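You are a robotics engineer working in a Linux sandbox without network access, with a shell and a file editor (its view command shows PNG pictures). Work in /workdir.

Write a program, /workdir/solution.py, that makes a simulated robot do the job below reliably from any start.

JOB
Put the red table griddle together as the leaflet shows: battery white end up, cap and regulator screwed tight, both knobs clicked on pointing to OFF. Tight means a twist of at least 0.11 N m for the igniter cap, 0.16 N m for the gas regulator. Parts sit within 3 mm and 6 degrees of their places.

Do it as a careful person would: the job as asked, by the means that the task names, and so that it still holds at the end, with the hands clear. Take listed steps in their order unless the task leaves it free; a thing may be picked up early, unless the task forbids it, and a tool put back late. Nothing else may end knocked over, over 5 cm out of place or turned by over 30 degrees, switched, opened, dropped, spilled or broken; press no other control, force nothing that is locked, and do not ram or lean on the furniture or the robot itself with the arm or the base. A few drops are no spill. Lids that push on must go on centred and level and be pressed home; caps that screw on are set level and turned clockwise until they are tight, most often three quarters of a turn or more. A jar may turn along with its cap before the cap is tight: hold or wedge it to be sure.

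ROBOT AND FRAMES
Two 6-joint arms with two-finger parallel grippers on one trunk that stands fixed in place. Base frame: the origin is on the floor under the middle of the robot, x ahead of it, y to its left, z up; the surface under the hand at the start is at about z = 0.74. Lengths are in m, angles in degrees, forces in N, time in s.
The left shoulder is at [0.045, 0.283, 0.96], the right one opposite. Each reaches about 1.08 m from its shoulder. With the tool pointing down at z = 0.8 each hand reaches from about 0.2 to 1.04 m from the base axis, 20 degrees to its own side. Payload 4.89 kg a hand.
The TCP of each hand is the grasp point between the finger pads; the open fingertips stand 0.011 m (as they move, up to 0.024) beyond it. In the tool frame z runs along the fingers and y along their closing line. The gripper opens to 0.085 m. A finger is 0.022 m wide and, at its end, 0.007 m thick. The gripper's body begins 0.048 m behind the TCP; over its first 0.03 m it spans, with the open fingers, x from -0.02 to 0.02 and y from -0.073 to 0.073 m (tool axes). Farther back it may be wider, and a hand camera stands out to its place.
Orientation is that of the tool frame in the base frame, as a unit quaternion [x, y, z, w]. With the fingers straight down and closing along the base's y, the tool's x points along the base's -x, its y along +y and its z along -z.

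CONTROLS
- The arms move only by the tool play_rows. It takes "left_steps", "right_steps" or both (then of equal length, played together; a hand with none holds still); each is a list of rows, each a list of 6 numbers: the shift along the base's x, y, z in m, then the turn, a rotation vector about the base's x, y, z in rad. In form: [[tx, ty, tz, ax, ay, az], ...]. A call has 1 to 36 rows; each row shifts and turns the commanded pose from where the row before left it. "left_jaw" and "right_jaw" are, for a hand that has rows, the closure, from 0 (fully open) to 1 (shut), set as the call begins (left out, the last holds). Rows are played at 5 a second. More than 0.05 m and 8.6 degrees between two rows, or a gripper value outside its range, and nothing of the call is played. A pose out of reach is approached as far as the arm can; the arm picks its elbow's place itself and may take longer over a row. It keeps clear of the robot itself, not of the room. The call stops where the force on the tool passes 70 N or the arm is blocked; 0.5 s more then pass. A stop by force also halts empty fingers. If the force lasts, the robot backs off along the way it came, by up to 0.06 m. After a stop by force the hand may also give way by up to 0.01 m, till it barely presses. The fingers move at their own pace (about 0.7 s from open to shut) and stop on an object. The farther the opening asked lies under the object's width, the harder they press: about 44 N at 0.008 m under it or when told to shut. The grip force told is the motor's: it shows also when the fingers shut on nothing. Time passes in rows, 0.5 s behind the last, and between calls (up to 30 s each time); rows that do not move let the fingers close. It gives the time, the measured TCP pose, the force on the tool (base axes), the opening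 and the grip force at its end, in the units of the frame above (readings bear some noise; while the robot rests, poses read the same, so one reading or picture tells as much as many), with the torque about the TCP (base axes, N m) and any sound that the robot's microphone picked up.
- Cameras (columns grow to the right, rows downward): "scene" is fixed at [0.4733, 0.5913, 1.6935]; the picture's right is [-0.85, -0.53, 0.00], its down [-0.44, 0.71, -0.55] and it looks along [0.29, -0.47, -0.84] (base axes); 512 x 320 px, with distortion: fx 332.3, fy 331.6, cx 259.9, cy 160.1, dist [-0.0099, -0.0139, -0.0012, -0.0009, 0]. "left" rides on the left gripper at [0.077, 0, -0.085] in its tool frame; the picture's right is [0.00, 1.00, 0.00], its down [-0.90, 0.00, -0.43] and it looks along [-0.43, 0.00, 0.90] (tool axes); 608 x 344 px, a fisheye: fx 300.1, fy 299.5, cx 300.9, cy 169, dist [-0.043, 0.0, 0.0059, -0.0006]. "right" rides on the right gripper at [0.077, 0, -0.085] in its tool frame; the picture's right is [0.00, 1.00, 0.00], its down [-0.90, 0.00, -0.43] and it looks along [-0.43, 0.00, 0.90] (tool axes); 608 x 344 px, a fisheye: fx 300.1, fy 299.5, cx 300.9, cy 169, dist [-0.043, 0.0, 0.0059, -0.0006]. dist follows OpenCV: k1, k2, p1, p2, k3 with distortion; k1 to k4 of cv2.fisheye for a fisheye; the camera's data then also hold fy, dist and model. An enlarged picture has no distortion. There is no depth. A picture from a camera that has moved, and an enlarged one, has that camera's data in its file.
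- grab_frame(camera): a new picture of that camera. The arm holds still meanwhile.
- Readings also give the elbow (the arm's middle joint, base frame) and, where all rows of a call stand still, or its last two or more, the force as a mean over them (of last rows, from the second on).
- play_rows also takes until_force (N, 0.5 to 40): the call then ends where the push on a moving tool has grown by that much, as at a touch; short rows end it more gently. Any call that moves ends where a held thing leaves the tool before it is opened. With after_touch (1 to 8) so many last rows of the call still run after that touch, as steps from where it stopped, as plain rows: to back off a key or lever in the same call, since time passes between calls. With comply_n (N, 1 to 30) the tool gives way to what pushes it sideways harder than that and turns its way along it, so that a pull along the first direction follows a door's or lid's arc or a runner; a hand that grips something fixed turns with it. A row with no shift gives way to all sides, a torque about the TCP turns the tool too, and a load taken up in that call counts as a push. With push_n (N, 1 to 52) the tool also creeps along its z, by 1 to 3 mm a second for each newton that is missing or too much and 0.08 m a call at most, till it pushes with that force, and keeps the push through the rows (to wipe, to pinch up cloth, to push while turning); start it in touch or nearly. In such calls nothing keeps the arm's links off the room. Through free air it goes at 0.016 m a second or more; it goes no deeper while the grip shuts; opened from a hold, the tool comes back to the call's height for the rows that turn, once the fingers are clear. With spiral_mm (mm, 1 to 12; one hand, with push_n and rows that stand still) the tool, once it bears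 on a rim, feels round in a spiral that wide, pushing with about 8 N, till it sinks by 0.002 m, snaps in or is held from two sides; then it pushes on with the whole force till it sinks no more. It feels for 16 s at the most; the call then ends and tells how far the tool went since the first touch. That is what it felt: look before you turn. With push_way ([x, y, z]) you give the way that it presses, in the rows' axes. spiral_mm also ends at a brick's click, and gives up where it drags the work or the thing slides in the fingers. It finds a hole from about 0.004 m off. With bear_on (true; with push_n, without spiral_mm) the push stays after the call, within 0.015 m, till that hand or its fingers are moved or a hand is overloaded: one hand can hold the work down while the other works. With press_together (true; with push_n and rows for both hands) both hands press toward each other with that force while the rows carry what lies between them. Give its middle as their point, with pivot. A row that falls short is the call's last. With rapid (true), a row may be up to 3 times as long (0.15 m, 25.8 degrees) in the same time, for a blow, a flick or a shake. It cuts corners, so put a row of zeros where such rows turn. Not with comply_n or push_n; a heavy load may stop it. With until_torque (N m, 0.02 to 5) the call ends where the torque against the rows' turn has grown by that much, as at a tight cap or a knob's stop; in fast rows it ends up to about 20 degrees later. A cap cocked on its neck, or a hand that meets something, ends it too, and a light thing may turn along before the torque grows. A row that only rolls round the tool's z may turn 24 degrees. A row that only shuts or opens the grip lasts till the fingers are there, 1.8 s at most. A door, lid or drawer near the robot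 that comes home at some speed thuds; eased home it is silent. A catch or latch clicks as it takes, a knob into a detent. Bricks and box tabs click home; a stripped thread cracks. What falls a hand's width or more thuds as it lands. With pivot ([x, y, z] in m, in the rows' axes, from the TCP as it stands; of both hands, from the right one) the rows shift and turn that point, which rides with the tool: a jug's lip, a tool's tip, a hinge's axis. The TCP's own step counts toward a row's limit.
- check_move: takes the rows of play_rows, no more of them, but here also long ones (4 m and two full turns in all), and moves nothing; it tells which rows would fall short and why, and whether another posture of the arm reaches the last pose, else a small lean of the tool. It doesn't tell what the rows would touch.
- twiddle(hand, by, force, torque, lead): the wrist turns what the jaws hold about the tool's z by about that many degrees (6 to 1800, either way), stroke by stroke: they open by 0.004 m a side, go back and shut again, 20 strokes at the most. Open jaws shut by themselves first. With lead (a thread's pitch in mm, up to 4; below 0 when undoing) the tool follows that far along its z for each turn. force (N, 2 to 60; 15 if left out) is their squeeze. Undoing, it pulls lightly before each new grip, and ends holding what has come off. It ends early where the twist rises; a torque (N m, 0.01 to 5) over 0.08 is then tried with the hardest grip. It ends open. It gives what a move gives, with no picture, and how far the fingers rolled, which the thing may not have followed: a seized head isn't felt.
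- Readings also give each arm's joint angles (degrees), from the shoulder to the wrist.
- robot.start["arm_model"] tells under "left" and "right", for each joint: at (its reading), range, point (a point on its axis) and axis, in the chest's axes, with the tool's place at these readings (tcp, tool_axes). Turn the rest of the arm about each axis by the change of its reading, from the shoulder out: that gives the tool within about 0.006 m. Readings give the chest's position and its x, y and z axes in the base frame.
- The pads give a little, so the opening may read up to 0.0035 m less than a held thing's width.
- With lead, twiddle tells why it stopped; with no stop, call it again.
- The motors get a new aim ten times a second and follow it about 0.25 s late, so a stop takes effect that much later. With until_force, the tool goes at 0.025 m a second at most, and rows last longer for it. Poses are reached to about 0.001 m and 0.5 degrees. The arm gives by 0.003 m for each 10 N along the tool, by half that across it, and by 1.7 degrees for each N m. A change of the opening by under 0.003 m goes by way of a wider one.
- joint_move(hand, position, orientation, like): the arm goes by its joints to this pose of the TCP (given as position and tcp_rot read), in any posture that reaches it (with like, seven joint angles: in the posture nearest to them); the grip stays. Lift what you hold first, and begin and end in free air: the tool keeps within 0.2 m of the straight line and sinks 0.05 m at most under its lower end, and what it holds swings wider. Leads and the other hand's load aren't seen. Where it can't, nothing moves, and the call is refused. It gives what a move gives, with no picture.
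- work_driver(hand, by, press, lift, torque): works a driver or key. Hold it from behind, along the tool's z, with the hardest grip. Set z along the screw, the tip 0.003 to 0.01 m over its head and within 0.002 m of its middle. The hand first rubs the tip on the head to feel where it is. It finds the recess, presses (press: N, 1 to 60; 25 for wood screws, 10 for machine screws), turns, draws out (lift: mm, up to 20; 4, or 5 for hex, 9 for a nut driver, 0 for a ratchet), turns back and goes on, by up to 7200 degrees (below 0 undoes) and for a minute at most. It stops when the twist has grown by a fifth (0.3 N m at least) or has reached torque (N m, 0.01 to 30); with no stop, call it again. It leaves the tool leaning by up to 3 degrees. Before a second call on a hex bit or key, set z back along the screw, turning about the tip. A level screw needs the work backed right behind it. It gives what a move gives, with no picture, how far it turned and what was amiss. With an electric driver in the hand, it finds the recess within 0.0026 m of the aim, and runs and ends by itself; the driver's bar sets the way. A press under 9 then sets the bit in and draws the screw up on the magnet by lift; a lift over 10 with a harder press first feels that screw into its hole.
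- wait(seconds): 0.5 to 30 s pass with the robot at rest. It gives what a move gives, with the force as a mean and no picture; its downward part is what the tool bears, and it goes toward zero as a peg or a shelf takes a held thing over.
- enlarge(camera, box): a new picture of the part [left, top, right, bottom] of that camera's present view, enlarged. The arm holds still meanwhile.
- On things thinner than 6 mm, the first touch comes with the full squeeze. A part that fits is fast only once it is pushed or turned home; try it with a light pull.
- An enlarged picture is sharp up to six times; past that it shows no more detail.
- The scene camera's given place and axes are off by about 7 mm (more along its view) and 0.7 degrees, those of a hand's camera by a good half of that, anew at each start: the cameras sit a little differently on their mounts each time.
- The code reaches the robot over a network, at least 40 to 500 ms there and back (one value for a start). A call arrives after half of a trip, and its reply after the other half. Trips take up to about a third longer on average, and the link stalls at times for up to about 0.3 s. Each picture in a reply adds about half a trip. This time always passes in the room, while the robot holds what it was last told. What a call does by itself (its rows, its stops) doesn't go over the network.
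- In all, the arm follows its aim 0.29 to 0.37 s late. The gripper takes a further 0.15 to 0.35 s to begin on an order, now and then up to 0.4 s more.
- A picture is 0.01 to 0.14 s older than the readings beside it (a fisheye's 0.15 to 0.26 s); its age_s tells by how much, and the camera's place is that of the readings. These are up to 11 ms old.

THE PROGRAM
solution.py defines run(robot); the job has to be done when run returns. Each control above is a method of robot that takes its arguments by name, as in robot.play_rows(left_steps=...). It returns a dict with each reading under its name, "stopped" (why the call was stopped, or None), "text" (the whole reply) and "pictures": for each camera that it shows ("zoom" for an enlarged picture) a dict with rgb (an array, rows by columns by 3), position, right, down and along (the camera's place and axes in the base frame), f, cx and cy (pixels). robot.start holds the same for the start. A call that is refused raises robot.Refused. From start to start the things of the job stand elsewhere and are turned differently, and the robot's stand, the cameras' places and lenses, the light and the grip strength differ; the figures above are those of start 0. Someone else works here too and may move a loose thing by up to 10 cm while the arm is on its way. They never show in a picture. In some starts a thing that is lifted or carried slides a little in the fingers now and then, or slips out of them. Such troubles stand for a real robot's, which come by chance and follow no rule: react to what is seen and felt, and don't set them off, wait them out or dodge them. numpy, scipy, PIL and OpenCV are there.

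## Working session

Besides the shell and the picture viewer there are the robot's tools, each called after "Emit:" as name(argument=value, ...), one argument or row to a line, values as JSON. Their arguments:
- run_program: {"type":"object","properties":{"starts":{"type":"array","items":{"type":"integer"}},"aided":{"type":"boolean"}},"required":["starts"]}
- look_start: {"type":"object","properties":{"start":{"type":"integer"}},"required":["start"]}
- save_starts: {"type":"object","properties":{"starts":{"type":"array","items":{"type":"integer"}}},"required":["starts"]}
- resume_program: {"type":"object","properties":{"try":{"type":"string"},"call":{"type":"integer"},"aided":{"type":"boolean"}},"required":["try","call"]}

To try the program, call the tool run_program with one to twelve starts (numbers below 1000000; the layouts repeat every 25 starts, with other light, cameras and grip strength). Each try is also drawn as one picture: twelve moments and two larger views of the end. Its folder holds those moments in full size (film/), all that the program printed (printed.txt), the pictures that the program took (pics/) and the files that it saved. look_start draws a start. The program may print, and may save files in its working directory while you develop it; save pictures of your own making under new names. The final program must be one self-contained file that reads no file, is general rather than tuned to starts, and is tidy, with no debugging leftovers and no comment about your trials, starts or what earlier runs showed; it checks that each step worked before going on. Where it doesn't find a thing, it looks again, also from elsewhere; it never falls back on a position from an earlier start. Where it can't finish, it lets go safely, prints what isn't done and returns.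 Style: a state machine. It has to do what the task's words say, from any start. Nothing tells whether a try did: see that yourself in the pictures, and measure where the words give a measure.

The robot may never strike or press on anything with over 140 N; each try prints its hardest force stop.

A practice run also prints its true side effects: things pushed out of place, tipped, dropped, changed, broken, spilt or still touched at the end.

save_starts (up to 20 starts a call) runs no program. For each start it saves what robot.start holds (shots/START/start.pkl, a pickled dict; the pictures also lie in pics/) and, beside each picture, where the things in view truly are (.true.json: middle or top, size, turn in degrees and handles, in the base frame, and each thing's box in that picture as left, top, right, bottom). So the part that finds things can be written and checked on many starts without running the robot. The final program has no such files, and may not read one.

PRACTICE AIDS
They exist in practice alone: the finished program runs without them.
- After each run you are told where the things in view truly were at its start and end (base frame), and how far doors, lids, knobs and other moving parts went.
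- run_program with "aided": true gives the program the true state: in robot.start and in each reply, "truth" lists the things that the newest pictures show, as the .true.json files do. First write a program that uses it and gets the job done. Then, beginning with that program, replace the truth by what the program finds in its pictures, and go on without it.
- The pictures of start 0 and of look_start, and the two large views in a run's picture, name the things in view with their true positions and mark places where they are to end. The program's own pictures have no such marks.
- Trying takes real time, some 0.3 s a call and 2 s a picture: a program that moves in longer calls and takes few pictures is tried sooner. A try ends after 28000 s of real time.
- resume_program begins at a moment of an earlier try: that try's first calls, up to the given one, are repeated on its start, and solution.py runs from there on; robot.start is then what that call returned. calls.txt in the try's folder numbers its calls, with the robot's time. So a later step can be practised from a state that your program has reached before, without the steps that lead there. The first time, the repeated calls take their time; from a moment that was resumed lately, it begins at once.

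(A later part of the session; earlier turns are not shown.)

```bash
cd /workdir/dev; cat src/a_geometry.py src/d_hand.py
```

```text
import copy
import enum
import itertools
import re
from dataclasses import dataclass, replace
from functools import cached_property, lru_cache, partial
from operator import attrgetter

import cv2
import numpy as np
from scipy.spatial import ConvexHull
from scipy.spatial.transform import Rotation

inv = np.linalg.inv
norm = np.linalg.norm


# ---------------------------------------------------------------- poses
# A pose is a 4 x 4 matrix. Lengths are in mm and angles in degrees throughout.

def motion(v):
    """The pose for a shift v[:3] and a rotation vector v[3:]."""
    pose = np.eye(4)
    pose[:3, :3] = cv2.Rodrigues(np.radians(np.array(v[3:], float)))[0]
    pose[:3, 3] = v[:3]
    return pose


def shift(x=0, y=0, z=0):
    return motion([x, y, z, 0, 0, 0])


def turn(x=0, y=0, z=0):
    return motion([0, 0, 0, x, y, z])


UP, DOWN = np.array([0.0, 0, 1]), turn(y=180)


def rotvec(pose):
    return np.degrees(cv2.Rodrigues(np.ascontiguousarray(pose[:3, :3]))[0].ravel())


def moved(pose, points):
    return np.asarray(points, float) @ pose[:3, :3].T + pose[:3, 3]


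def about(point, v):
    """The motion v taken about a point."""
    return shift(*point) @ motion(v) @ shift(*-np.asarray(point, float))


def unit(v):
    return v / (norm(v, axis=-1, keepdims=True) + 1e-12)


def angle(a, b):
    return float(np.degrees(np.arccos(np.clip(unit(a) @ unit(b), -1, 1))))


def grid(*axes):
    return np.array(list(itertools.product(*axes)), float)


def steps(reach, step):
    return np.arange(-reach, reach + step / 2, step)


def depth_in(polygon, points):
    """How far the points lie inside a convex polygon, seen from above."""
    inward = unit(np.roll(polygon, -1, 0) - polygon)[:, ::-1] * [-1, 1]
    return (points[:, :2] @ inward.T - (polygon * inward).sum(1)).min(1)


# ---------------------------------------------------------------- solids

TABLE, GREY, RED, ORANGE, BRASS, WOOD, BLUE, DARK, SHINY = range(9)


class Solid:
    """A convex solid between two polygons, maybe with bores that are open at the top."""

    def __init__(self, low, high, colour, smooth=False, creases=(True, True), bores=()):
        self.low, self.high, self.colour = low, high, colour
        self.smooth, self.creases, self.bores = smooth, creases, bores
        around = np.roll(low, -1, 0) - low
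        self.sides = unit(np.cross(around, high - low))
        self.up = unit(np.cross(around[0], around[1]))
        self.normals = np.vstack([self.sides, -self.up, self.up])
        self.levels = (self.normals * np.vstack([low, low[0], high[0]])).sum(1)
        corners = np.vstack([low, high])
        self.centre = corners.mean(0)
        self.radius = norm(corners - self.centre, axis=1).max()

    def placed(self, pose):
        return Solid(moved(pose, self.low), moved(pose, self.high), self.colour, self.smooth, self.creases,
                     [bore.placed(pose) for bore in self.bores])

    def edges(self, inside=False):
        """Each edge as its ends, the normals of its two faces, and whether it is a crease."""
        sides = -self.sides if inside else self.sides
        for i, side in enumerate(sides):
            yield self.low[i - 1], self.low[i], sides[i - 1], self.up if inside else -self.up, self.creases[0]
            yield self.high[i - 1], self.high[i], sides[i - 1], self.up, self.creases[1]
            yield self.low[i], self.high[i], sides[i - 1], side, not self.smooth
        for bore in self.bores:
            yield from bore.edges(True)

    def span(self, eye, rays, margin, faces=None):
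        rate = rays @ self.normals[:faces].T + 1e-12
        reach = (self.levels[:faces] - margin - self.normals[:faces] @ eye) / rate
        return np.where(rate < 0, reach, 0).max(1), np.where(rate > 0, reach, np.inf).min(1)

    def hit(self, eye, rays, margin):
        """How far each ray goes till it meets the solid, shrunk by margin."""
        enter, leave = self.span(eye, rays, margin)
        for bore in self.bores:
            first, last = bore.span(eye, rays, -margin, -1)
            enter = np.where((first <= enter) & (enter <= last), last, enter)
        return np.where(enter < leave, enter, np.inf)

    def distance(self, points):
        gap = (points @ self.normals.T - self.levels).max(1)
        for bore in self.bores:
            gap = np.maximum(gap, -(points @ bore.normals[:-1].T - bore.levels[:-1]).max(1))
        return gap


def box(x, y, z, colour=GREY, **more):
    (x0, x1), (y0, y1) = sorted(x), sorted(y)
    return Solid(*(np.array([[x0, y0, h], [x1, y0, h], [x1, y1, h], [x0, y1, h]], float) for h in z), colour, **more)


def tub(core, radius, z, colour=GREY, **more):
    """A tapering box with round corners; core holds the half sizes between the corners' centres."""
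    a = np.radians([quarter + part for quarter in range(0, 360, 90) for part in (0, 30, 60, 90)])
    centres = np.repeat([[1, 1], [-1, 1], [-1, -1], [1, -1]], 4, 0) * core
    rings = [np.c_[centres + r * np.c_[np.cos(a), np.sin(a)], np.full(16, h)] for r, h in zip(radius, z)]
    return Solid(*rings, colour, smooth=True, **more)


def rod(at, radius, z, colour=GREY, facets=32, frame=np.eye(4), **more):
    """A cylinder, or with two radii a cone, along the z of frame."""
    a = np.linspace(0, 2 * np.pi, facets, endpoint=False)
    rings = [moved(frame, np.c_[at[0] + r * np.cos(a), at[1] + r * np.sin(a), np.full(facets, h)])
             for r, h in zip(np.broadcast_to(radius, 2), z)]
    return Solid(*rings, colour, smooth=facets > 8, **more)


class Shape:
    """Solids that move as one, with points along their edges."""

    def __init__(self, solids, spacing=2.0, edges=()):
        self.solids, self.colours, rows = solids, [solid.colour for solid in solids], []
        for a, b, left, right, crease in itertools.chain(edges, *(solid.edges() for solid in solids)):
            count = int(np.ceil(norm(b - a) / spacing))
            along = (np.arange(count)[:, None] + 0.5) / count
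            rows.append(np.c_[a + along * (b - a), np.tile(np.r_[unit(b - a), left, right, crease], (count, 1))])
        self.points, self.tangents, self.left, self.right, crease = np.split(np.vstack(rows), [3, 6, 9, 12], 1)
        self.crease = crease[:, 0] > 0
        self.centre = (self.points.min(0) + self.points.max(0)) / 2
        self.radius = norm(self.points - self.centre, axis=1).max()
        self.hull = self.points[np.unique(np.round(self.points / 3), axis=0, return_index=True)[1]]

    @cached_property
    def corners(self):
        return self.hull[ConvexHull(self.hull).vertices]

    def lowest(self, poses):
        return (poses[..., 2, :3] @ self.corners.T).min(-1) + poses[..., 2, 3]

    def cast(self, pose, eye, rays, margin=0.0):
        """The length and the colour of each ray's first hit."""
        eye, rays = moved(inv(pose), eye), rays @ pose[:3, :3]
        depth, colour = np.full(len(rays), np.inf), np.full(len(rays), TABLE)
        for solid in self.solids:
            to = solid.centre - eye
            near = np.flatnonzero(to @ to - (rays @ to) ** 2 < (solid.radius + 3) ** 2)
            if len(near):
                hit = solid.hit(eye, rays[near], margin)
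                closer = hit < depth[near]
                depth[near[closer]], colour[near[closer]] = hit[closer], solid.colour
        return depth, colour

    def outline(self, pose, eye):
        """The edge points that can be seen from the eye, as indices."""
        to = moved(inv(pose), eye) - self.points
        left, right = (to * self.left).sum(1) > 0, (to * self.right).sum(1) > 0
        index = np.flatnonzero((left != right) | (left & self.crease))
        rays = moved(pose, self.points[index]) - eye
        return index[self.cast(pose, eye, unit(rays), 0.2)[0] > norm(rays, axis=1)]

    def distance(self, pose, points, within=30.0):
        """The gap between each point and the shape, as far as it is under within."""
        points, gaps = moved(inv(pose), points), np.full(len(points), float(within))
        close = np.flatnonzero(norm(points - self.centre, axis=1) < self.radius + within)
        for solid in self.solids:
            near = close[norm(points[close] - solid.centre, axis=1) < solid.radius + within]
            if len(near):
                gaps[near] = np.minimum(gaps[near], solid.distance(points[near]))
        return gaps


def clearance(a, pose_a, b, pose_b, within=30.0):
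    if norm(moved(pose_a, a.centre) - moved(pose_b, b.centre)) > a.radius + b.radius + within:
        return within
    return min(b.distance(pose_b, moved(pose_a, a.hull), within).min(),
               a.distance(pose_a, moved(pose_b, b.hull), within).min())


# ---------------------------------------------------------------- the arms

WIDE_BOX, NEAR_BOX = [131, 2, 471, 342], [186, 110, 416, 340]
STILL = [0.0] * 6


class Trouble(Exception):
    """A step did not work."""


def heading(tool):
    """The turn of the closing line about the upright."""
    return np.degrees(np.arctan2(-tool[..., 0, 1], tool[..., 1, 1]))


def raised(pose, height):
    return shift(z=height) @ pose


def withdrawn(tool, height):
    """The tool raised along the faces of its pads."""
    way = UP - tool[2, 1] * tool[:3, 1]
    return shift(*way * height / way[2]) @ tool


def swing_and_twist(tool):
    """The lean of a tool as a rotation vector, and its turn about the upright without that lean."""
    swing = unit(np.cross(tool[:3, 2], UP)) * angle(tool[:3, 2], -UP)
    return np.r_[swing[:2], heading(turn(*-swing) @ tool)]


def between(start, end, share):
    """A pose on the way; the twist never passes the wrist's end stop."""
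    x, y, twist = (1 - share) * swing_and_twist(start) + share * swing_and_twist(end)
    return shift(*((1 - share) * start + share * end)[:3, 3]) @ turn(x, y) @ turn(z=twist) @ DOWN


def rows_between(start, end, step):
    swing = sum(norm(rotvec(between(start, end, share + 0.25) @ inv(between(start, end, share))))
                for share in (0, 0.25, 0.5, 0.75))
    count = int(max(norm(end[:3, 3] - start[:3, 3]) / step, swing / min(7, 0.3 * step))) + 1
    poses = [between(start, end, share) for share in np.linspace(0, 1, count + 1)]
    return [np.r_[(b - a)[:3, 3] / 1000, np.radians(rotvec(b @ inv(a)))].tolist() for a, b in zip(poses, poses[1:])]


def in_step(rows, arm):
    """The rows for a point that lies at arm from the TCP and moves with the tool."""
    for row in rows:
        swung = moved(turn(*np.degrees(row[3:])), arm)
        yield np.r_[row[:3] + (swung - arm) / 1000, row[3:]]
        arm = swung


class Hand:
    """One arm with its gripper and camera. Its pose is the reading, corrected by the last picture's place."""

    def __init__(self, robot, side, sounds):
        self.robot, self.side, self.sounds = robot, side, sounds
        self.sign = 1 if side == 'left' else -1
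        axes = np.array(robot.start['chest axes']).T
        self.shoulder = 1000 * (axes @ robot.start['arm_model'][side]['point'][0] + robot.start['chest position'])
        self.mount, self.tint, self.bias = CAMERA, None, np.eye(4)
        self.partner = self.span = None     # the other hand and its pose on this one, while both carry one thing
        self.read(robot.start)
        self.home = shift(540, 560 * self.sign, TABLE_TOP + 300) @ DOWN

    def read(self, reply):
        self.reading = np.eye(4)
        self.reading[:3, :3] = Rotation.from_quat(reply[self.side + '_tcp_rot']).as_matrix()
        self.reading[:3, 3] = 1000 * np.array(reply[self.side + '_position'])
        self.opening = 1000 * reply[self.side + '_gripper_width']
        self.stopped, self.text = reply['stopped'] or '', reply['text']
        if self.partner:
            self.partner.read(reply)

    def call(self, control, **options):
        """Runs a control, and notes the snap of a knob that clicks on and the pop of one that comes loose."""
        reply = control(**options)
        self.sounds += re.findall('snap|pop', ' '.join(re.findall('heard: .*', reply['text'])))
        return reply

    @property
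    def pose(self):
        return self.bias @ self.reading

    def reaches(self, tools):
        """Whether the arm gets to these poses without stretching out or meeting the wrist's end stop."""
        wrist = tools[..., :3, 3] - 242 * tools[..., :3, 2] - self.shoulder
        out = np.maximum(norm(wrist[..., :2], axis=-1), 134)
        pan = np.arctan2(wrist[..., 1], wrist[..., 0]) + self.sign * np.arcsin(133.7 / out)
        ahead = np.stack([np.cos(pan), np.sin(pan), 0 * pan], -1)
        wrist = wrist - 100 * unit(np.cross(tools[..., :3, 2], np.cross(UP, ahead)))
        roll = np.maximum(np.abs(heading(tools) - np.degrees(pan)), np.abs(heading(tools)))
        return (out > 330) & (np.hypot((wrist * ahead).sum(-1), wrist[..., 2]) < 808) & (roll < 160)

    def drawn_in(self, tool):
        """The pose, moved toward the shoulder as far as the reach needs."""
        inward = unit((self.shoulder - tool[:3, 3]) * [1, 1, 0])
        return next(filter(self.reaches, (shift(*way * inward) @ tool for way in range(0, 60, 3))), tool)

    def gaze(self, point, yaw):
        """The pose from which the camera looks at a point, leaning outward no more than the reach needs; or None."""
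        tool = shift(*point) @ turn(z=yaw) @ DOWN @ shift(-45, 0, -160)
        outward = np.cross(unit((point - self.shoulder) * [1, 1, 0]), UP)
        leaning = (about(point, np.r_[0, 0, 0, lean * outward]) @ tool for lean in range(0, 31, 5))
        return next((pose for pose in leaning if self.reaches(pose)), None)

    def pair(self, partner):
        self.partner, self.span = partner, partner and inv(self.pose) @ partner.pose

    def play(self, rows, opening=None, catch_up=STILL, **options):
        """Plays rows. A partner keeps in step, and adds catch_up to each of its own."""
        if opening is not None:
            options[self.side + '_jaw'] = float(np.clip(1 - opening / 85, 0, 1))
        for part in np.array_split(rows, (len(rows) + 35) // 36):
            options[self.side + '_steps'] = part.tolist()
            if self.partner:
                alongside = in_step(part, (self.partner.pose - self.pose)[:3, 3])
                options[self.partner.side + '_steps'] = np.add(list(alongside), catch_up).tolist()
            self.read(self.call(self.robot.play_rows, **options))
            if self.stopped:
                break

    def move(self, *poses, step=45.0, **options):
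        """Goes through the poses, halting at each; tells whether it got to the end."""
        rows = []
        for start, end in zip((self.pose,) + poses, poses):
            rows += [STILL] * bool(rows) + rows_between(start, end, step)
        self.play(rows, catch_up=np.r_[self.ways_left(self.pose)[-1] / 1000 / len(rows), 0, 0, 0], **options)
        return not self.stopped

    def ways_left(self, pose):
        """The shifts that this hand and its partner lack, for this one to be at a pose; they keep their distance."""
        ways = [(pose - self.pose)[:3, 3]]
        if self.partner:
            way, along = (pose @ self.span - self.partner.pose)[:3, 3], unit((self.partner.pose - self.pose)[:3, 3])
            ways.append(way + (ways[0] - way) @ along * along)
        return np.array(ways)

    def height_over(self, pose):
        return -self.ways_left(pose)[:, 2].min()

    def go(self, *poses, **options):
        allowed = 8 if self.move(*poses, **options) else 3
        if norm((self.pose - poses[-1])[:3, 3]) > allowed:
            raise Trouble(f'the {self.side} hand fell short: {self.stopped or "out of reach"}')

    def settle(self, pose, within):
        """Makes up for the arm's scatter."""
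        for _ in range(4):
            ways = self.ways_left(pose)
            if norm(ways[:, :2], axis=1).max() < within and np.abs(ways[:, 2]).max() < 1.5:
                break
            self.go(pose)

    def bear_down(self, push, rows=[STILL] * 4, **options):
        self.play(rows, push_n=push, push_way=[0, 0, -1], **options)

    def feel_round(self, push, half_axes, enough):
        """Bears lightly on what is held and moves it in a widening spiral, till the tool is no higher than enough."""
        spiral = [(0.15 + i / 42) * (i > 0) * moved(turn(z=30 * i), (1, 0, 0)) * np.r_[half_axes, 0] for i in range(37)]
        rows = np.diff(moved(turn(z=heading(self.pose)), spiral), axis=0) / 1000
        for part in np.split(np.c_[rows, 0 * rows], 9):
            if self.height_over(enough) > 0 and 'left the tool' not in self.stopped:
                self.bear_down(push, part)

    def set_jaws(self, opening):
        self.play([STILL], opening)

    def holds(self, width):
        return 'left the tool' not in self.stopped and all(
            abs(hand.opening - width) < min(3.5, 0.65 * width) for hand in (self, self.partner or self))

    def screw(self, by, **options):
        """Turns what lies between the fingers; gives how far they rolled."""
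        self.read(self.call(self.robot.twiddle, hand=self.side, by=by, **options))
        return abs(float(re.search(r'fingers rolled: (\S+)', self.text)[1]))

    def picture(self, box):
        return self.call(self.robot.enlarge, camera=self.side, box=box)['pictures']['zoom']

    def look(self):
        view = View(self.picture(WIDE_BOX), self.mount, self.tint)
        self.tint, self.bias = view.tint, view.tool @ inv(self.reading)
        return view.among([(hand_shape(self.opening, False), view.tool, 0.7)])
```

```bash
cd /workdir/dev; cat src/f_plans.py
```

```text
# ---------------------------------------------------------------- choosing a hold

CARRY_HEIGHT = TABLE_TOP + 100
MEETING = np.array([700, 0, TABLE_TOP + 200])
Purpose = enum.Enum('Purpose', 'SEAT STAGE PASS BRACE SLIDE')


@dataclass
class Stance:
    """A hand holding the part at one of its poses."""
    hand: Hand
    hold: Hold
    pose: np.ndarray
    cost: float = 0.0
    spare: float = 20.0     # how much wider than the part the jaws may be

    @property
    def tool(self):
        return self.pose @ self.hold.tool


@dataclass
class Plan:
    purpose: Purpose
    pick: Stance
    put: Stance
    then: 'Plan' = None     # how the other hand goes on

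    @property
    def cost(self):
        return self.pick.cost + self.put.cost + (self.then.cost if self.then else 0)


def stances(hand, hold, poses, lean=47, slope=32, lift=True):
    """Those of the part's poses at which a hand reaches it with this hold, the least awkward first."""
    tools = poses @ hold.tool
    leans, slopes = np.degrees([np.arccos(np.clip(-tools[:, 2, 2], -1, 1)), np.arcsin(np.abs(tools[:, 2, 1]).clip(0, 1))])
    good = (leans < lean + 1) & (slopes < slope)
    if not good.any():
        return []
    tops = tools.copy()
    tops[:, 2, 3] += np.maximum(CARRY_HEIGHT - poses[:, 2, 3], 30) if lift else 50
    good &= hand.reaches(tools) & hand.reaches(tops)
    costs = leans / 16 + slopes / 8 + np.abs(heading(tools) + 15 * hand.sign) / 60
    return [Stance(hand, hold, poses[i], costs[i]) for i in np.argsort(costs) if good[i]]


def handy(hand, kind, pose):
    """Whether a hand reaches a part at a pose with a plain hold and little lean."""
    lean, poses = 0 if kind.lead else min(15, kind.lean / 1.5), pose @ np.array(kind.same)
    return any(stances(hand, hold, poses, lean, 3) for hold in kind.plain_holds)


def meeting(giver, first, second):
    """The part's pose between the arms at which two tools on it lean alike, each toward its own side."""
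    up, left = -unit(first[:3, 2] + second[:3, 2]), giver.sign * unit(second[:3, 2] - first[:3, 2])
    pose = shift(*MEETING)
    pose[:3, :3] = [np.cross(left, up), left, up]
    return pose @ shift(*-(first + second)[:3, 3] / 2)


class Planner:
    """Finds the next move for a part that lies at a pose."""

    def __init__(self, world, hands, part, pose, lift=True):
        self.world, self.hands, self.part, self.kind, self.pose, self.lift = world, hands, part, part.kind, pose, lift
        poses = pose @ np.array(self.kind.same)
        picks = (stances(hand, hold, poses, slope=48, lift=lift) for hand in hands for hold in self.kind.holds)
        self.picks = [options for options in picks if options]
        for stance in itertools.chain(*self.picks):
            stance.cost += stance.hold.cost + 2 * (stance.hand.sign * (pose[1, 3] - 40) < 0)
        self.pick = lru_cache(None)(lambda index: self.clearest(self.picks[index], (20, 14, 9, 6)))

    def clearest(self, options, spares, fits=lambda pose: True):
        """The best of the stances in which the hand is clear of everything, or None."""
        best = None
        for stance in options:
            hold = stance.hold
            if best and best.cost <= stance.cost:
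                break
            if self.world.gap(hand_shape(hold.width, False), stance.tool, self.part) < 0.8 or not fits(stance.pose):
                continue
            for spare in (10, 7) if hold.flat else spares:
                shape, cost = hand_shape(hold.width + spare), stance.cost + max(spares[0] - spare, 0) / 8
                if (not best or cost < best.cost) and shape.lowest(stance.tool) > TABLE_TOP + 0.8:
                    gap = min(self.world.gaps(shape, stance.tool, [self.part], 5))
                    if gap > 0.8 and (not best or cost + (5 - gap) / 2 < best.cost):
                        best = replace(stance, cost=cost + (5 - gap) / 2, spare=spare)
        return best

    def move(self, purpose, goals, lean=47, fits=lambda pose: True):
        """The best way for one hand to take the part to one of the poses goals(hold), or None."""
        options, best, least = [], None, np.inf
        for index, (first, *_) in enumerate(self.picks):
            poses = np.reshape(goals(first.hold), (-1, 4, 4))
            puts = stances(first.hand, first.hold, poses, lean, lift=self.lift)
            if puts:
                options.append((first.cost + puts[0].cost, index, puts))
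        for bound, index, puts in sorted(options):
            pick = bound < least and self.pick(index)
            put = pick and pick.cost + puts[0].cost < least and self.clearest(puts, (9,), fits)
            if put and pick.cost + put.cost < least:
                best, least = Plan(purpose, pick, put), pick.cost + put.cost
        return best

    def seats(self):
        return raised(self.world.seat(self.part), self.kind.rest) @ np.array(self.kind.same)

    def seat(self):
        seats = self.seats()
        return self.move(Purpose.SEAT, lambda hold: seats, self.kind.lean)

    def seat_together(self):
        """The right hand and then the left take a heavy part on opposite sides of its middle."""
        planners = {hand.side: Planner(self.world, [hand], self.part, self.pose) for hand in self.hands}
        plans, seats = [], self.seats()
        for x, y, z in {hold.point for hold in self.kind.holds if hold.point[1] > 0}:
            lead = planners['left'].move(Purpose.SEAT, lambda hold: seats if hold.point == (x, y, z) else [])
            brace = planners['right'].move(Purpose.BRACE, lambda hold: seats if hold.point == (-x, -y, z) else [])
            if lead and brace:
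                plans.append(replace(brace, then=lead))
        return min(plans, key=attrgetter('cost'), default=None)

    def stage(self, upright, go_on):
        """A move to a free spot on the table from which go_on finds the way."""
        for spot in self.world.free_spots(self.part):
            turns = shift(*spot, TABLE_TOP) @ np.array(ROUND)[:, None]
            plan = self.move(Purpose.STAGE, lambda hold: turns @ self.kind.rests(hold, upright),
                             fits=lambda pose: self.world.room(self.part, pose) > 12)
            if plan and go_on(Planner(self.world, self.hands, self.part, plan.put.pose)):
                return plan
        return None

    def hand_over(self):
        """A way in which one hand picks up a long part and the other takes it over and seats it."""
        plans = []
        for giver, taker in itertools.permutations(self.hands) if self.part.shape.radius > 60 else ():
            order = sorted((options[0].cost, index) for index, options in enumerate(self.picks)
                           if options[0].hand is giver)
            picks = itertools.islice(filter(None, (self.pick(index) for _, index in order)), 12)
            puts = filter(None, (stances(taker, hold, self.seats(), self.kind.lean) for hold in self.kind.holds))
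            puts = sorted(puts, key=lambda options: options[0].cost + options[0].hold.cost)
            puts = list(itertools.islice(filter(None, (self.clearest(options, (9,)) for options in puts)), 24))
            for pick, put, same in itertools.product(picks, puts, self.kind.same):
                first, second = pick.hold.tool, same @ put.hold.tool
                if 40 < angle(first[:3, 2], second[:3, 2]) < 125:
                    pose = meeting(giver, first, second)
                    give, take = Stance(giver, pick.hold, pose), Stance(taker, put.hold, pose @ same)
                    if giver.reaches(give.tool) and taker.reaches(take.tool):
                        plans.append(Plan(Purpose.PASS, pick, give, Plan(Purpose.SEAT, take, put)))
        plans.sort(key=lambda plan: plan.pick.cost + plan.then.put.cost + plan.then.put.hold.cost)
        return next((plan for plan in plans if self.apart(plan.put, plan.then.pick)), None)

    @staticmethod
    def apart(give, take):
        first, second = (hand_shape(stance.hold.width + stance.spare) for stance in (give, take))
        return all(clearance(first, give.tool, second, take.tool @ shift(z=-back), 10) > 7 for back in (0, 20, 40))

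    def short_way(self):
        return self.seat() or self.stage(True, Planner.seat) or self.hand_over()

    def any_way(self):
        if self.kind.heavy:
            return self.seat_together()
        return self.short_way() or self.stage(False, Planner.short_way)
```

```bash
cd /workdir/dev; cat src/e_things.py
```

```text
# ---------------------------------------------------------------- the parts and their places

ROUND = [turn(z=yaw) for yaw in range(-180, 180, 15)]
HALF_TURNS = [turn(), turn(z=180)]
NUDGES = [shift(*way) for way in grid(steps(4, 1), steps(4, 1))]
TILTS = (0, -8, 8, -15, 15, -23, 23, -32, 32, -45, 45)
ALL_TILTS = sorted({quarter + tilt for quarter in (-180, -90, 0, 90) for tilt in TILTS})


@dataclass(frozen=True, eq=False)
class Hold:
    """One way to pinch a part."""
    point: tuple        # where the part is pinched
    tool: np.ndarray    # the tool's pose in the part's frame
    frame: np.ndarray   # a turn in the part's frame that brings y onto the closing line
    width: float
    cost: float
    flat: bool          # the part is so thin that the fingertips must touch what it lies on


def pinches(points, width, depths, frames=(turn(),), tilts=TILTS, cost=0.0):
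    """Holds from above in each frame, tilted about the closing line. The fingertips go a depth past a point."""
    holds = []
    for (rank, depth), tilt in itertools.product(enumerate(depths), tilts):
        slant = np.radians(abs((tilt + 45) % 90 - 45))
        tool = DOWN @ turn(y=tilt) @ shift(z=(depth - 11 * np.sin(slant)) / np.cos(slant) - fingertip(width))
        holds += [Hold(point, shift(*point) @ frame @ tool, frame, width, cost + rank + place / 3, depth == 0)
                  for (place, point), frame in itertools.product(enumerate(points), frames)]
    return holds


def perches(depth, *feet):
    """A part in its seat, on top of it, and with one end down and the other end on top."""
    poses = [turn(), shift(z=depth)]
    for foot in (sign * np.r_[foot, 0] for foot in feet for sign in (1, -1)):
        slope = depth / 2 * foot / (foot @ foot)
        poses.append(about(foot, np.r_[-depth * slope, np.degrees(np.cross(UP, slope))]))
    return poses


@dataclass(frozen=True, eq=False)
class Kind:
    name: str
    shape: Shape
    holds: list = ()
    same: list = (turn(),)      # the motions that leave the thing as it is
    wobbles: list = (turn(),)   # how it may sit amiss in its seat or holder
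    round: bool = False         # its outline is the same all round its z
    sheet: bool = False         # it is thin, and the fingers' camera sees it edge-on
    lean: float = 45.0          # how far the hand may lean at the seat
    entry: float = 0.0          # how far over its seat the part may first touch
    rest: float = 0.0           # how far over its seat it comes to bear
    slop: float = 2.0           # how much higher than that it may be let go
    touch: float = 4.0          # the force that tells that it bears, in N
    spiral: tuple = ()          # the half axes of a gentle spiral, if the robot's own would turn it in the fingers
    heavy: bool = False         # it takes both hands
    clicks: bool = False        # it is fast only once it has clicked on
    lead: float = 0.0           # the pitch of its thread
    twist: float = 0.0          # the twist that it is tightened with, in N m

    def steady(self, turns):
        """Those of the turns in which the thing stays put, as poses on the spot at the origin."""
        corners = [moved(pose, self.shape.corners) for pose in turns]
        return np.reshape([shift(*-moved(pose, self.shape.centre)[:2], -points[:, 2].min()) @ pose
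                           for pose, points in zip(turns, corners)
                           if np.ptp(points[:, 2]) < 4 * np.ptp(points, axis=0).min()], (-1, 4, 4))

    def rests(self, hold, upright):
        """How the thing can be put down, upright or else on its side, with the closing line of a hold level."""
        turns = [turn(y=tilt) @ inv(hold.frame) for tilt in (-90, 0, 90, 180)]
        return self.steady([turn()] if upright else [pose for pose in turns if abs(pose[2, 2]) < 0.01])

    @cached_property
    def faces(self):
        """The different ways in which the thing can lie level."""
        turns = [turn(), turn(x=180), turn(y=90), turn(y=-90), turn(x=90), turn(x=-90)]
        return self.steady([pose for i, pose in enumerate(turns) if not any(
            np.allclose(pose[2, :3], (other @ same)[2, :3])
            for other in turns[:i] for same in (ROUND if self.round else self.same))])

    @cached_property
    def plain_holds(self):
        """The first choice of holds, from above and with a level closing line; the straightest first."""
        holds = [hold for hold in self.holds if hold.cost == 0 and hold.tool[2, 2] < -0.9 and abs(hold.tool[2, 1]) < 0.05]
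        return sorted(holds, key=lambda hold: hold.tool[2, 2])


def guard_kind(name, length):
    places = (0, -25, 25, -45, 45)
    holds = (pinches([(0, y, 46) for y in places], 3, [6.5], [turn(z=90)])
             + pinches([(0, y, 26) for y in places], 52, [5], [turn(y=90) @ turn(z=90)], cost=2)
             + pinches([(0, y, 26) for y in places], 52, [0], [turn(y=90) @ turn(z=90)], [0], cost=3))
    same = [half @ flip for half in HALF_TURNS for flip in (turn(), shift(z=52) @ DOWN)]
    wobbles = [turn(y=lean) @ perch for lean in steps(6, 1) for perch in perches(21.3, (0, length / 2))]
    return Kind(name, guard_shape(length), holds, same, wobbles, sheet=True, lean=15, entry=26, slop=9,
                touch=2.5, spiral=(4, 1.2))


BODY = Kind('body', body_shape(), pinches([(-88.5, 0, 62)], 3, [8], [turn(z=90), turn(z=-90)], [0]))
BLOCK = Kind('guard block', BLOCK_SHAPE)
HOLDER = Kind('battery holder', HOLDER_SHAPE)
BURNER = Kind('burner tube', BURNER_SHAPE,
              pinches([(0, 0, 9), (-25, 0, 9), (25, 0, 9)], 18, [6.8, 4.5],
                      [turn(x=roll) @ half for roll in [-5, 5, *range(-180, 180, 10)] for half in HALF_TURNS]),
              wobbles=perches(9, (72, 0)), entry=9.5)
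BATTERY = Kind('battery', BATTERY_SHAPE,
               pinches([(0, 0, 41), (0, 0, 25)], 14, [9, 5.5], tilts=ALL_TILTS)
               + pinches([(0, 0, 25), (-7, 0, 25), (7, 0, 25)], 50, [5.5], [turn(x=90), turn(x=-90)], cost=4),
               ROUND, [turn(*lean) for lean in grid(steps(6, 1), steps(6, 1))], round=True, entry=42, rest=13)
CAP = Kind('igniter cap', CAP_SHAPE, pinches([(0, 0, 10)], 28, [6, 3], tilts=ALL_TILTS),
           ROUND, round=True, entry=18, rest=4.5, lead=2, twist=0.22)
REGULATOR = Kind('gas regulator', REGULATOR_SHAPE, pinches([(0, 0, 28)], 36, [8, 4], tilts=ALL_TILTS),
                 ROUND, round=True, entry=12, rest=7, lead=1.5, twist=0.3)
KNOB = Kind('knob', KNOB_SHAPE, pinches([(0, 0, 10)], 36, [6.5], ROUND, ALL_TILTS),
            round=True, lean=15, entry=12, clicks=True)
LONG_GUARD, SHORT_GUARD = guard_kind('long guard', 180), guard_kind('short guard', 120)
CUP = Kind('drip cup', CUP_SHAPE,
           pinches([(0, -24.4, 34), (6, -24.4, 34)], 3, [8], [turn(x=2.5) @ half for half in HALF_TURNS])
           + pinches([(0, 0, 30), (0, 0, 20)], 51, [8], tilts=ALL_TILTS, cost=1)
           + pinches([(0, 0, 30), (0, 0, 20)], 45, [8], [turn(z=90)], ALL_TILTS, cost=1),
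           HALF_TURNS, entry=13, slop=2.5)
PLATE = Kind('cooking plate', plate_shape(),
             pinches([(x, y, 29) for x in (0, -25, 25, -50, 50) for y in (136.3, -136.3)], 3.6, [8], HALF_TURNS)
             + pinches([(88.1, 0, 29)], 3.6, [8], [turn(z=90), turn(z=-90)]),
             wobbles=perches(14, (72, 0), (0, 122)), entry=19, slop=9, spiral=(2.8, 2.8), heavy=True)


class Thing:
    """A thing that lies by itself, or one that rides on a base: a holder, the body or a hand."""

    def __init__(self, kind, seat=None, base=None, local=None):
        self.kind, self.shape, self.seat = kind, kind.shape, seat
        self.base, self.local = base, local
        self.home, self.done, self.attempts, self.rolled = None, False, 0, 0.0

    @property
    def pose(self):
        if self.base is None:
            return self.local
        return None if self.base.pose is None else self.base.pose @ self.local

    @property
    def centre(self):
        return moved(self.pose, self.shape.centre)

    @property
    def fallen(self):
        return self.pose[2, 2] < 0.999 or self.pose[2, 3] > TABLE_TOP + 4

    def put(self, pose, base=None):
        self.base, self.local = base, pose if base is None else inv(base.pose) @ pose

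    def points(self):
        return moved(self.pose, self.shape.hull)


def leaflet(holder, block):
    """The parts in the leaflet's order, each with its seat on the body."""
    return [
        Thing(BURNER, shift(0, 60, 33.7)),
        Thing(BURNER, shift(0, -60, 33.7)),
        Thing(BATTERY, shift(-133, 110, 16), holder, shift(z=6)),
        Thing(CAP, shift(-133, 110, 48)),
        Thing(REGULATOR, shift(-133, -110, 50)),
        Thing(KNOB, shift(-133, 43, 48)),
        Thing(KNOB, shift(-133, -43, 48)),
        Thing(LONG_GUARD, shift(95.7, 35, 34), block, shift(40, 0, 6)),
        Thing(SHORT_GUARD, shift(0, -145.7, 34) @ turn(z=90), block, shift(0, 0, 6)),
        Thing(SHORT_GUARD, shift(0, 145.7, 34) @ turn(z=90), block, shift(-40, 0, 6)),
        Thing(CUP, shift(118, -102.1, 25)),
        Thing(PLATE, shift(z=68))]


# ---------------------------------------------------------------- where things are

def cells(points, size):
    return np.round(points[:, :2] / size) @ [1, 1000]


def squared(kind, pose):
    """The same place of a round thing, spun so that its y is level."""
    return pose @ turn(z=np.degrees(np.arctan2(pose[2, 1], pose[2, 0]))) if kind.round else pose


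def pointed(kind, pose, views):
    """A knob's pose turned to where its pointer is seen; any other pose as it is."""
    turns = [turned for view in views if kind is KNOB and (turned := pointer_turn(view, pose)) is not None]
    return pose @ turn(z=np.median(turns)) if turns else pose


def credible(merit, pose, expected):
    """A poor match counts only right where the thing was expected."""
    return merit > (FAINT if norm((pose - expected)[:3, 3]) < 3 else LIKELY)


def misfit(kind, pose, seat):
    """How far a part is from its seat, in mm and in degrees."""
    apart = norm(moved(pose, kind.shape.centre) - moved(seat, kind.shape.centre))
    if kind.same is ROUND:
        return apart, angle(pose[:3, 2], seat[:3, 2])
    return apart, min(norm(rotvec(inv(seat @ same) @ pose)) for same in kind.same)


class World:
    """Where the things are, as far as the pictures have shown. The views of a list are all of one hand."""

    def __init__(self):
        self.body, self.block, self.holder = Thing(BODY), Thing(BLOCK), Thing(HOLDER)
        self.parts = leaflet(self.holder, self.block)
        self.plate, self.things = self.parts[-1], [self.body, self.block, self.holder] + self.parts
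        self.table, self.clutter = np.zeros((0, 2), np.float32), np.zeros((0, 3))
        self.surveyed = False

    def riders(self, base):
        return [thing for thing in self.parts if thing.base is base]

    def known(self, *but):
        return [thing for thing in self.things if thing.pose is not None and thing not in but]

    def loose(self):
        """What lies by itself, the things that are easiest to tell first."""
        order = [BODY, PLATE, BLOCK, HOLDER, CAP, BATTERY, BURNER, KNOB, REGULATOR, CUP, LONG_GUARD, SHORT_GUARD]
        return sorted((thing for thing in self.things if thing.base is None), key=lambda thing: order.index(thing.kind))

    def seat(self, part):
        return self.body.pose @ part.seat

    def slots(self, thing):
        """The places on the holders and the body into which a thing fits, and which no other takes."""
        places = [(self.body, part.seat) for part in self.parts if part.kind is thing.kind] + [
            (part.base, part.local) for part in leaflet(self.holder, self.block) if part.kind is thing.kind and part.base]
        poses = [base.pose @ local for base, local in places if base.pose is not None]
        return [pose for pose in poses if all(norm((other.pose - pose)[:3, 3]) > 10 for other in self.known(thing)
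                                              if other.kind is thing.kind)]

    def slotted(self, thing, middles):
        """Whether a thing with its middle at each of these points is about in a slot."""
        slots = np.reshape([moved(slot, thing.shape.centre) for slot in self.slots(thing)], (-1, 3))
        return (norm(middles[:, None] - slots, axis=2) < 8).any(1)

    def sort_twins(self, part):
        """If a like part that is still to do lies at the part's seat, the two change names."""
        for twin in self.known(part):
            if twin.kind is part.kind and not twin.done and misfit(part.kind, twin.pose, self.seat(part))[0] < 25:
                (part.base, part.local), (twin.base, twin.local) = (twin.base, twin.local), (part.base, part.local)

    def push(self, sled, way):
        """Shifts a thing along the table, with what has fallen onto it."""
        load = [thing for thing in self.known(sled) if thing.base is None and thing.shape.lowest(thing.pose) > TABLE_TOP + 8
                and clearance(sled.shape, sled.pose, thing.shape, thing.pose) < 4]
        for thing in [sled] + load:
            thing.put(shift(*way) @ thing.pose)

    def sits(self, part, pose):
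        apart, askew = misfit(part.kind, pose, self.seat(part))
        return apart < 2.8 and askew < 5.5

    def gaps(self, shape, pose, but, within):
        return [within] + [clearance(shape, pose, thing.shape, thing.pose, within) for thing in self.known(*but)]

    def gap(self, shape, pose, *but, within=8.0):
        """The least gap from a shape to the table top and the things."""
        return min(shape.lowest(pose) - TABLE_TOP, *self.gaps(shape, pose, but, within))

    def room(self, thing, pose):
        """How far a thing that rests at a pose stays from the table's edge and the other things."""
        return min(depth_in(self.table, moved(pose, thing.shape.corners)).min(),
                   *self.gaps(thing.shape, pose, [thing, *self.riders(thing)], 20))

    def top_along(self, start, end, radius, *but):
        """The height of the highest thing within radius of a level path."""
        points = np.vstack([np.zeros((0, 3))] + [thing.points() for thing in self.known(*but)])
        way, to = (end - start)[:2], points[:, :2] - start[:2]
        off = norm(to - np.clip(to @ way / (way @ way + 1e-9), 0, 1)[:, None] * way, axis=1)
        return points[off < radius, 2].max(initial=TABLE_TOP)

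    def free_spots(self, part):
        """A few places on the table with room all round, those that are roomy and near both arms first."""
        spots = grid(np.arange(640, 900, 15), np.arange(-400, 600, 15), [TABLE_TOP + 15])
        room = np.min([depth_in(self.table, spots), norm(spots[:, None] - self.clutter, axis=2).min(1, initial=120)]
                      + [thing.shape.distance(thing.pose, spots, 120) for thing in self.known(part)], 0)
        chosen = []
        for spot in spots[room > 45][np.argsort((norm(spots[:, :2] - [660, 0], axis=1) - 2.5 * room)[room > 45])]:
            if all(norm(spot - other) > 60 for other in chosen):
                chosen.append(spot)
        return [spot[:2] for spot in chosen[:6]]

    def add_table(self, view):
        self.table = cv2.convexHull(np.vstack([self.table, np.float32(view.bare_points(True)[:, :2])]))[:, 0]

    def note_clutter(self, views):
        """With all things known, what else hides the table has no part in the job."""
        views = self.sight(views)
        bare, hidden = (np.vstack([view.bare_points(table) for view in views]) for table in (True, False))
        _, first = np.unique(cells(hidden, 15), return_index=True)
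        hidden = hidden[first[~np.isin(cells(hidden[first], 15), cells(bare, 15))]]
        gaps = np.min([thing.shape.distance(thing.pose, hidden, 40) for thing in self.known()], 0)
        self.clutter, self.surveyed = hidden[gaps >= 40], True

    def on_table(self, points):
        return (depth_in(self.table, points) > 0) & ~np.isin(cells(points, 15), cells(self.clutter, 15))

    def sight(self, views, *but):
        return [view.among([(thing.shape, thing.pose, 1.0) for thing in self.known(*but)]) for view in views]

    def outlook(self, thing, views):
        """What to look for, a holder together with what it holds, and the views with all else as a backdrop."""
        riders = [] if thing is self.body else self.riders(thing)
        solids = [solid.placed(rider.local) for rider in riders for solid in rider.shape.solids]
        return Shape(thing.shape.solids + solids, 3) if riders else thing.shape, self.sight(views, thing, *riders)

    def shows(self, views, thing, pose):
        """Whether the views would show enough of a thing at a pose."""
        match = Match(*self.outlook(thing, views), RESTING)
        return match.tally(pose[None], 0)[1, 0, 0] > match.due

    def confirm(self, thing, views, spread=RESTING):
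        """Looks for a thing right where it is thought to be, or where it may have gone amiss on what it rides on."""
        if spread is RIDING:
            return self.confirm_slot(thing, views, thing.pose)
        match = Match(*self.outlook(thing, views), spread)
        return match.near(thing.pose, SURE, thing.kind.wobbles if thing.base else [turn()] if thing.fallen else NUDGES)

    def confirm_slot(self, part, views, slot):
        match = Match(*self.outlook(part, views), SLOTTED if part.kind.sheet else RIDING, slot[:3, :3])
        return match.near(slot, 0, part.kind.wobbles)

    def confirm_held(self, part, views):
        """Looks for a part in the fingers, between which it may have slid down."""
        match = Match(*self.outlook(part, views), PINCHED, part.base.pose[:3, :3])
        pose = aligned_by_end(views[0], part.shape, part.pose) if part.kind.sheet else part.pose
        return match.near(pose, LIKELY + 0.05, [shift(*-slide * pose[2, :3]) for slide in range(15)])

    def seeds(self, kind, shape, views, tumbled):
        """Poses strewn over the places that show the shape's colours and that no known thing explains."""
        count, points = 24000 if tumbled else 9000, np.vstack([view.odd_points(shape) for view in views])
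        points = points[self.on_table(points) & (tumbled | (points[:, 2] < TABLE_TOP + 1))]
        if not len(points):
            return []
        _, cell, crowd = np.unique(cells(points, shape.radius + 10), return_inverse=True, return_counts=True)
        weight = np.minimum(1, 100 / crowd[cell])
        points = points[RANDOM.choice(len(points), count, p=weight / weight.sum())]
        poses = np.array([turn(z=yaw) for yaw in range(0, 360, 2)])[RANDOM.integers(0, 180, count)]
        if tumbled:
            lots = np.array_split(poses @ RANDOM.choice(kind.faces, count), 3)
            poses = np.vstack([jiggled(shape, lot, size, TUMBLED, np.eye(3)) for lot, size in zip(lots, (0, 6, 16))])
            points[:, 2] += RANDOM.choice([0, 0, 10, 25], count) * RANDOM.random(count)
        under = (RANDOM.choice(shape.hull, count) - shape.centre) * np.sqrt(RANDOM.random((count, 1)))
        poses = centred(shape, poses[:, :3, :3], points - (poses[:, :3, :3] @ under[..., None])[..., 0])
        poses[:, 2, 3] += points[:, 2] - shape.lowest(poses)
        return poses

    def hunt(self, thing, views, tumbled):
        """Looks for a thing, upright on the table or lying anyhow: all over the views, or round its pose if it has one."""
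        shape, views = self.outlook(thing, views)
        views = [view.for_hunting(self.on_table) for view in views]
        match, finds = Match(shape, views, TUMBLED if tumbled else RESTING), []

        def allowed(poses):
            return self.vacant(thing, poses) * (plain_face(shape, views, poses) if thing.kind.sheet else 1)

        if thing.pose is not None:
            starts = [(jiggled(shape, np.repeat(thing.pose[None], 2000, 0), 5, TUMBLED, np.eye(3)), 15)]
        else:
            starts = [(self.seeds(thing.kind, shape, views, tumbled), 80 if tumbled else 40)]
        for seeds, count in starts:
            finds += match.search(seeds, max(5, shape.radius / 6), count, allowed) if len(seeds) else []
        if thing.kind.sheet and len(seeds := along_lines(shape, views)):
            finds += match.search(seeds, 4, 30, allowed)
        finds = [(merit * allowed(pose[None])[0], pose) for merit, pose in finds]
        if tumbled and finds:
            finds += [(merit * allowed(pose[None])[0], pose) for merit, pose in self.level_finds(thing, best_of(finds)[1], views)]
        return best_of((merit * self.possible(thing, pose), pose) for merit, pose in finds)

    def vacant(self, thing, poses):
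        """Whether a thing at each pose is over the table, not inside a known thing and not the double of one."""
        shape, inner = thing.shape, np.ptp(thing.shape.corners, axis=0).min() / 2
        low, middles, high = (poses[:, :3] @ np.r_[shape.centre * [1, 1, share], 1] for share in (0.4, 1, 1.6))
        vacant = self.on_table(middles)
        for other in self.known(thing, *self.riders(thing)):
            vacant &= other.shape.distance(other.pose, middles, 6) > min(inner, 9) - 4
            if other.shape.colours == shape.colours:
                vacant &= np.maximum(*(other.shape.distance(other.pose, marks, 6) for marks in (low, high))) > 5
        return vacant | self.slotted(thing, middles)

    def possible(self, thing, pose):
        """Whether a thing at a pose is borne by something and not inside anything."""
        borne = abs(self.gap(thing.shape, pose, thing, *self.riders(thing))) < 6
        return self.slotted(thing, moved(pose, [thing.shape.centre]))[0] or borne and self.vacant(thing, pose[None])[0]

    def level_under(self, point, *but):
        """The height of what lies straight under a point."""
        depths = [thing.shape.cast(thing.pose, point, -UP[None])[0][0] for thing in self.known(*but)]
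        return max([TABLE_TOP] + [point[2] - depth for depth in depths])

    def level_finds(self, thing, near, views):
        """Finds near a pose in which the thing lies level on what is under it; they count a little more."""
        shape, match, finds = thing.shape, Match(thing.shape, views, RESTING), []
        centre = moved(near, shape.centre)
        for face in thing.kind.faces:
            seeds = centred(shape, np.array([(turn(z=yaw) @ face)[:3, :3] for yaw in range(0, 360, 5)]), centre)
            pose = raised(seeds[match.merits(seeds, 4).argmax()], 10)
            for _ in range(4):
                pose = raised(pose, -self.gap(shape, pose, thing, within=20))
            levels = [shape.lowest(pose), self.level_under(centre + 5 * UP, thing)]
            for level in levels[int(np.ptp(levels) < 1.5):]:
                seeds[:, 2, 3] += level - shape.lowest(seeds)
                tried = jiggled(shape, np.repeat(seeds, 15, 0), 4, RESTING, np.eye(3))
                finds += [(merit + 0.03, pose) for merit, pose in match.search(tried, 4, 8)]
        return finds

    def place(self, thing, pose):
        """Takes a find. Where something else has moved a thing, its home goes with it."""
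        if thing.home is None:
            thing.home = pose
        elif thing.pose is not None and norm((pose - thing.pose)[:3, 3]) > 15:
            thing.home = pose @ inv(thing.pose) @ thing.home
        thing.put(squared(thing.kind, pose) if thing.kind.same is ROUND else pose)

    def seek(self, thing, groups):
        """The best find of a thing whose place is unknown. A part that was seen before may have fallen."""
        fallen, best = self.surveyed and thing.seat is not None, (0.0, None)
        if len(thing.kind.steady([turn()])):
            best = best_of(self.hunt(thing, views, False) for views in groups)
        slotted = [self.confirm_slot(thing, views, slot) for slot in self.slots(thing) * fallen
                   for views in groups if self.shows(views, thing, slot)]
        best = best_of([best] + [find for find in slotted if find[0] > 0.72])
        for enough in (0.93, SURE, SURE - 0.07) * fallen:
            if best[0] < enough:
                best = best_of([best] + [self.hunt(thing, views, True) for views in groups])
        return best

    def review(self, groups, least):
        """Forgets the loose things that are not where they were, and seeks all unknown ones; gives those still needed."""
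        for thing in self.loose():
            showing = [views for views in groups if thing.pose is not None and self.shows(views, thing, thing.pose)]
            if showing:
                anew = partial(self.hunt, tumbled=True) if thing.fallen else self.confirm
                merit, pose = best_of(anew(thing, views) for views in showing)
                if merit > LIKELY or not thing.fallen and credible(merit, pose, thing.pose):
                    self.place(thing, pose)
                elif thing is not self.body or self.plate.pose is not None:     # a lost plate may lie on the body
                    thing.put(None)
        for thing in self.loose():
            if thing.pose is None:
                merit, pose = self.seek(thing, groups)
                if merit > least:
                    self.place(thing, pose)
        return [thing for thing in self.loose()
                if thing.pose is None and (thing not in (self.block, self.holder) or self.riders(thing))]
```

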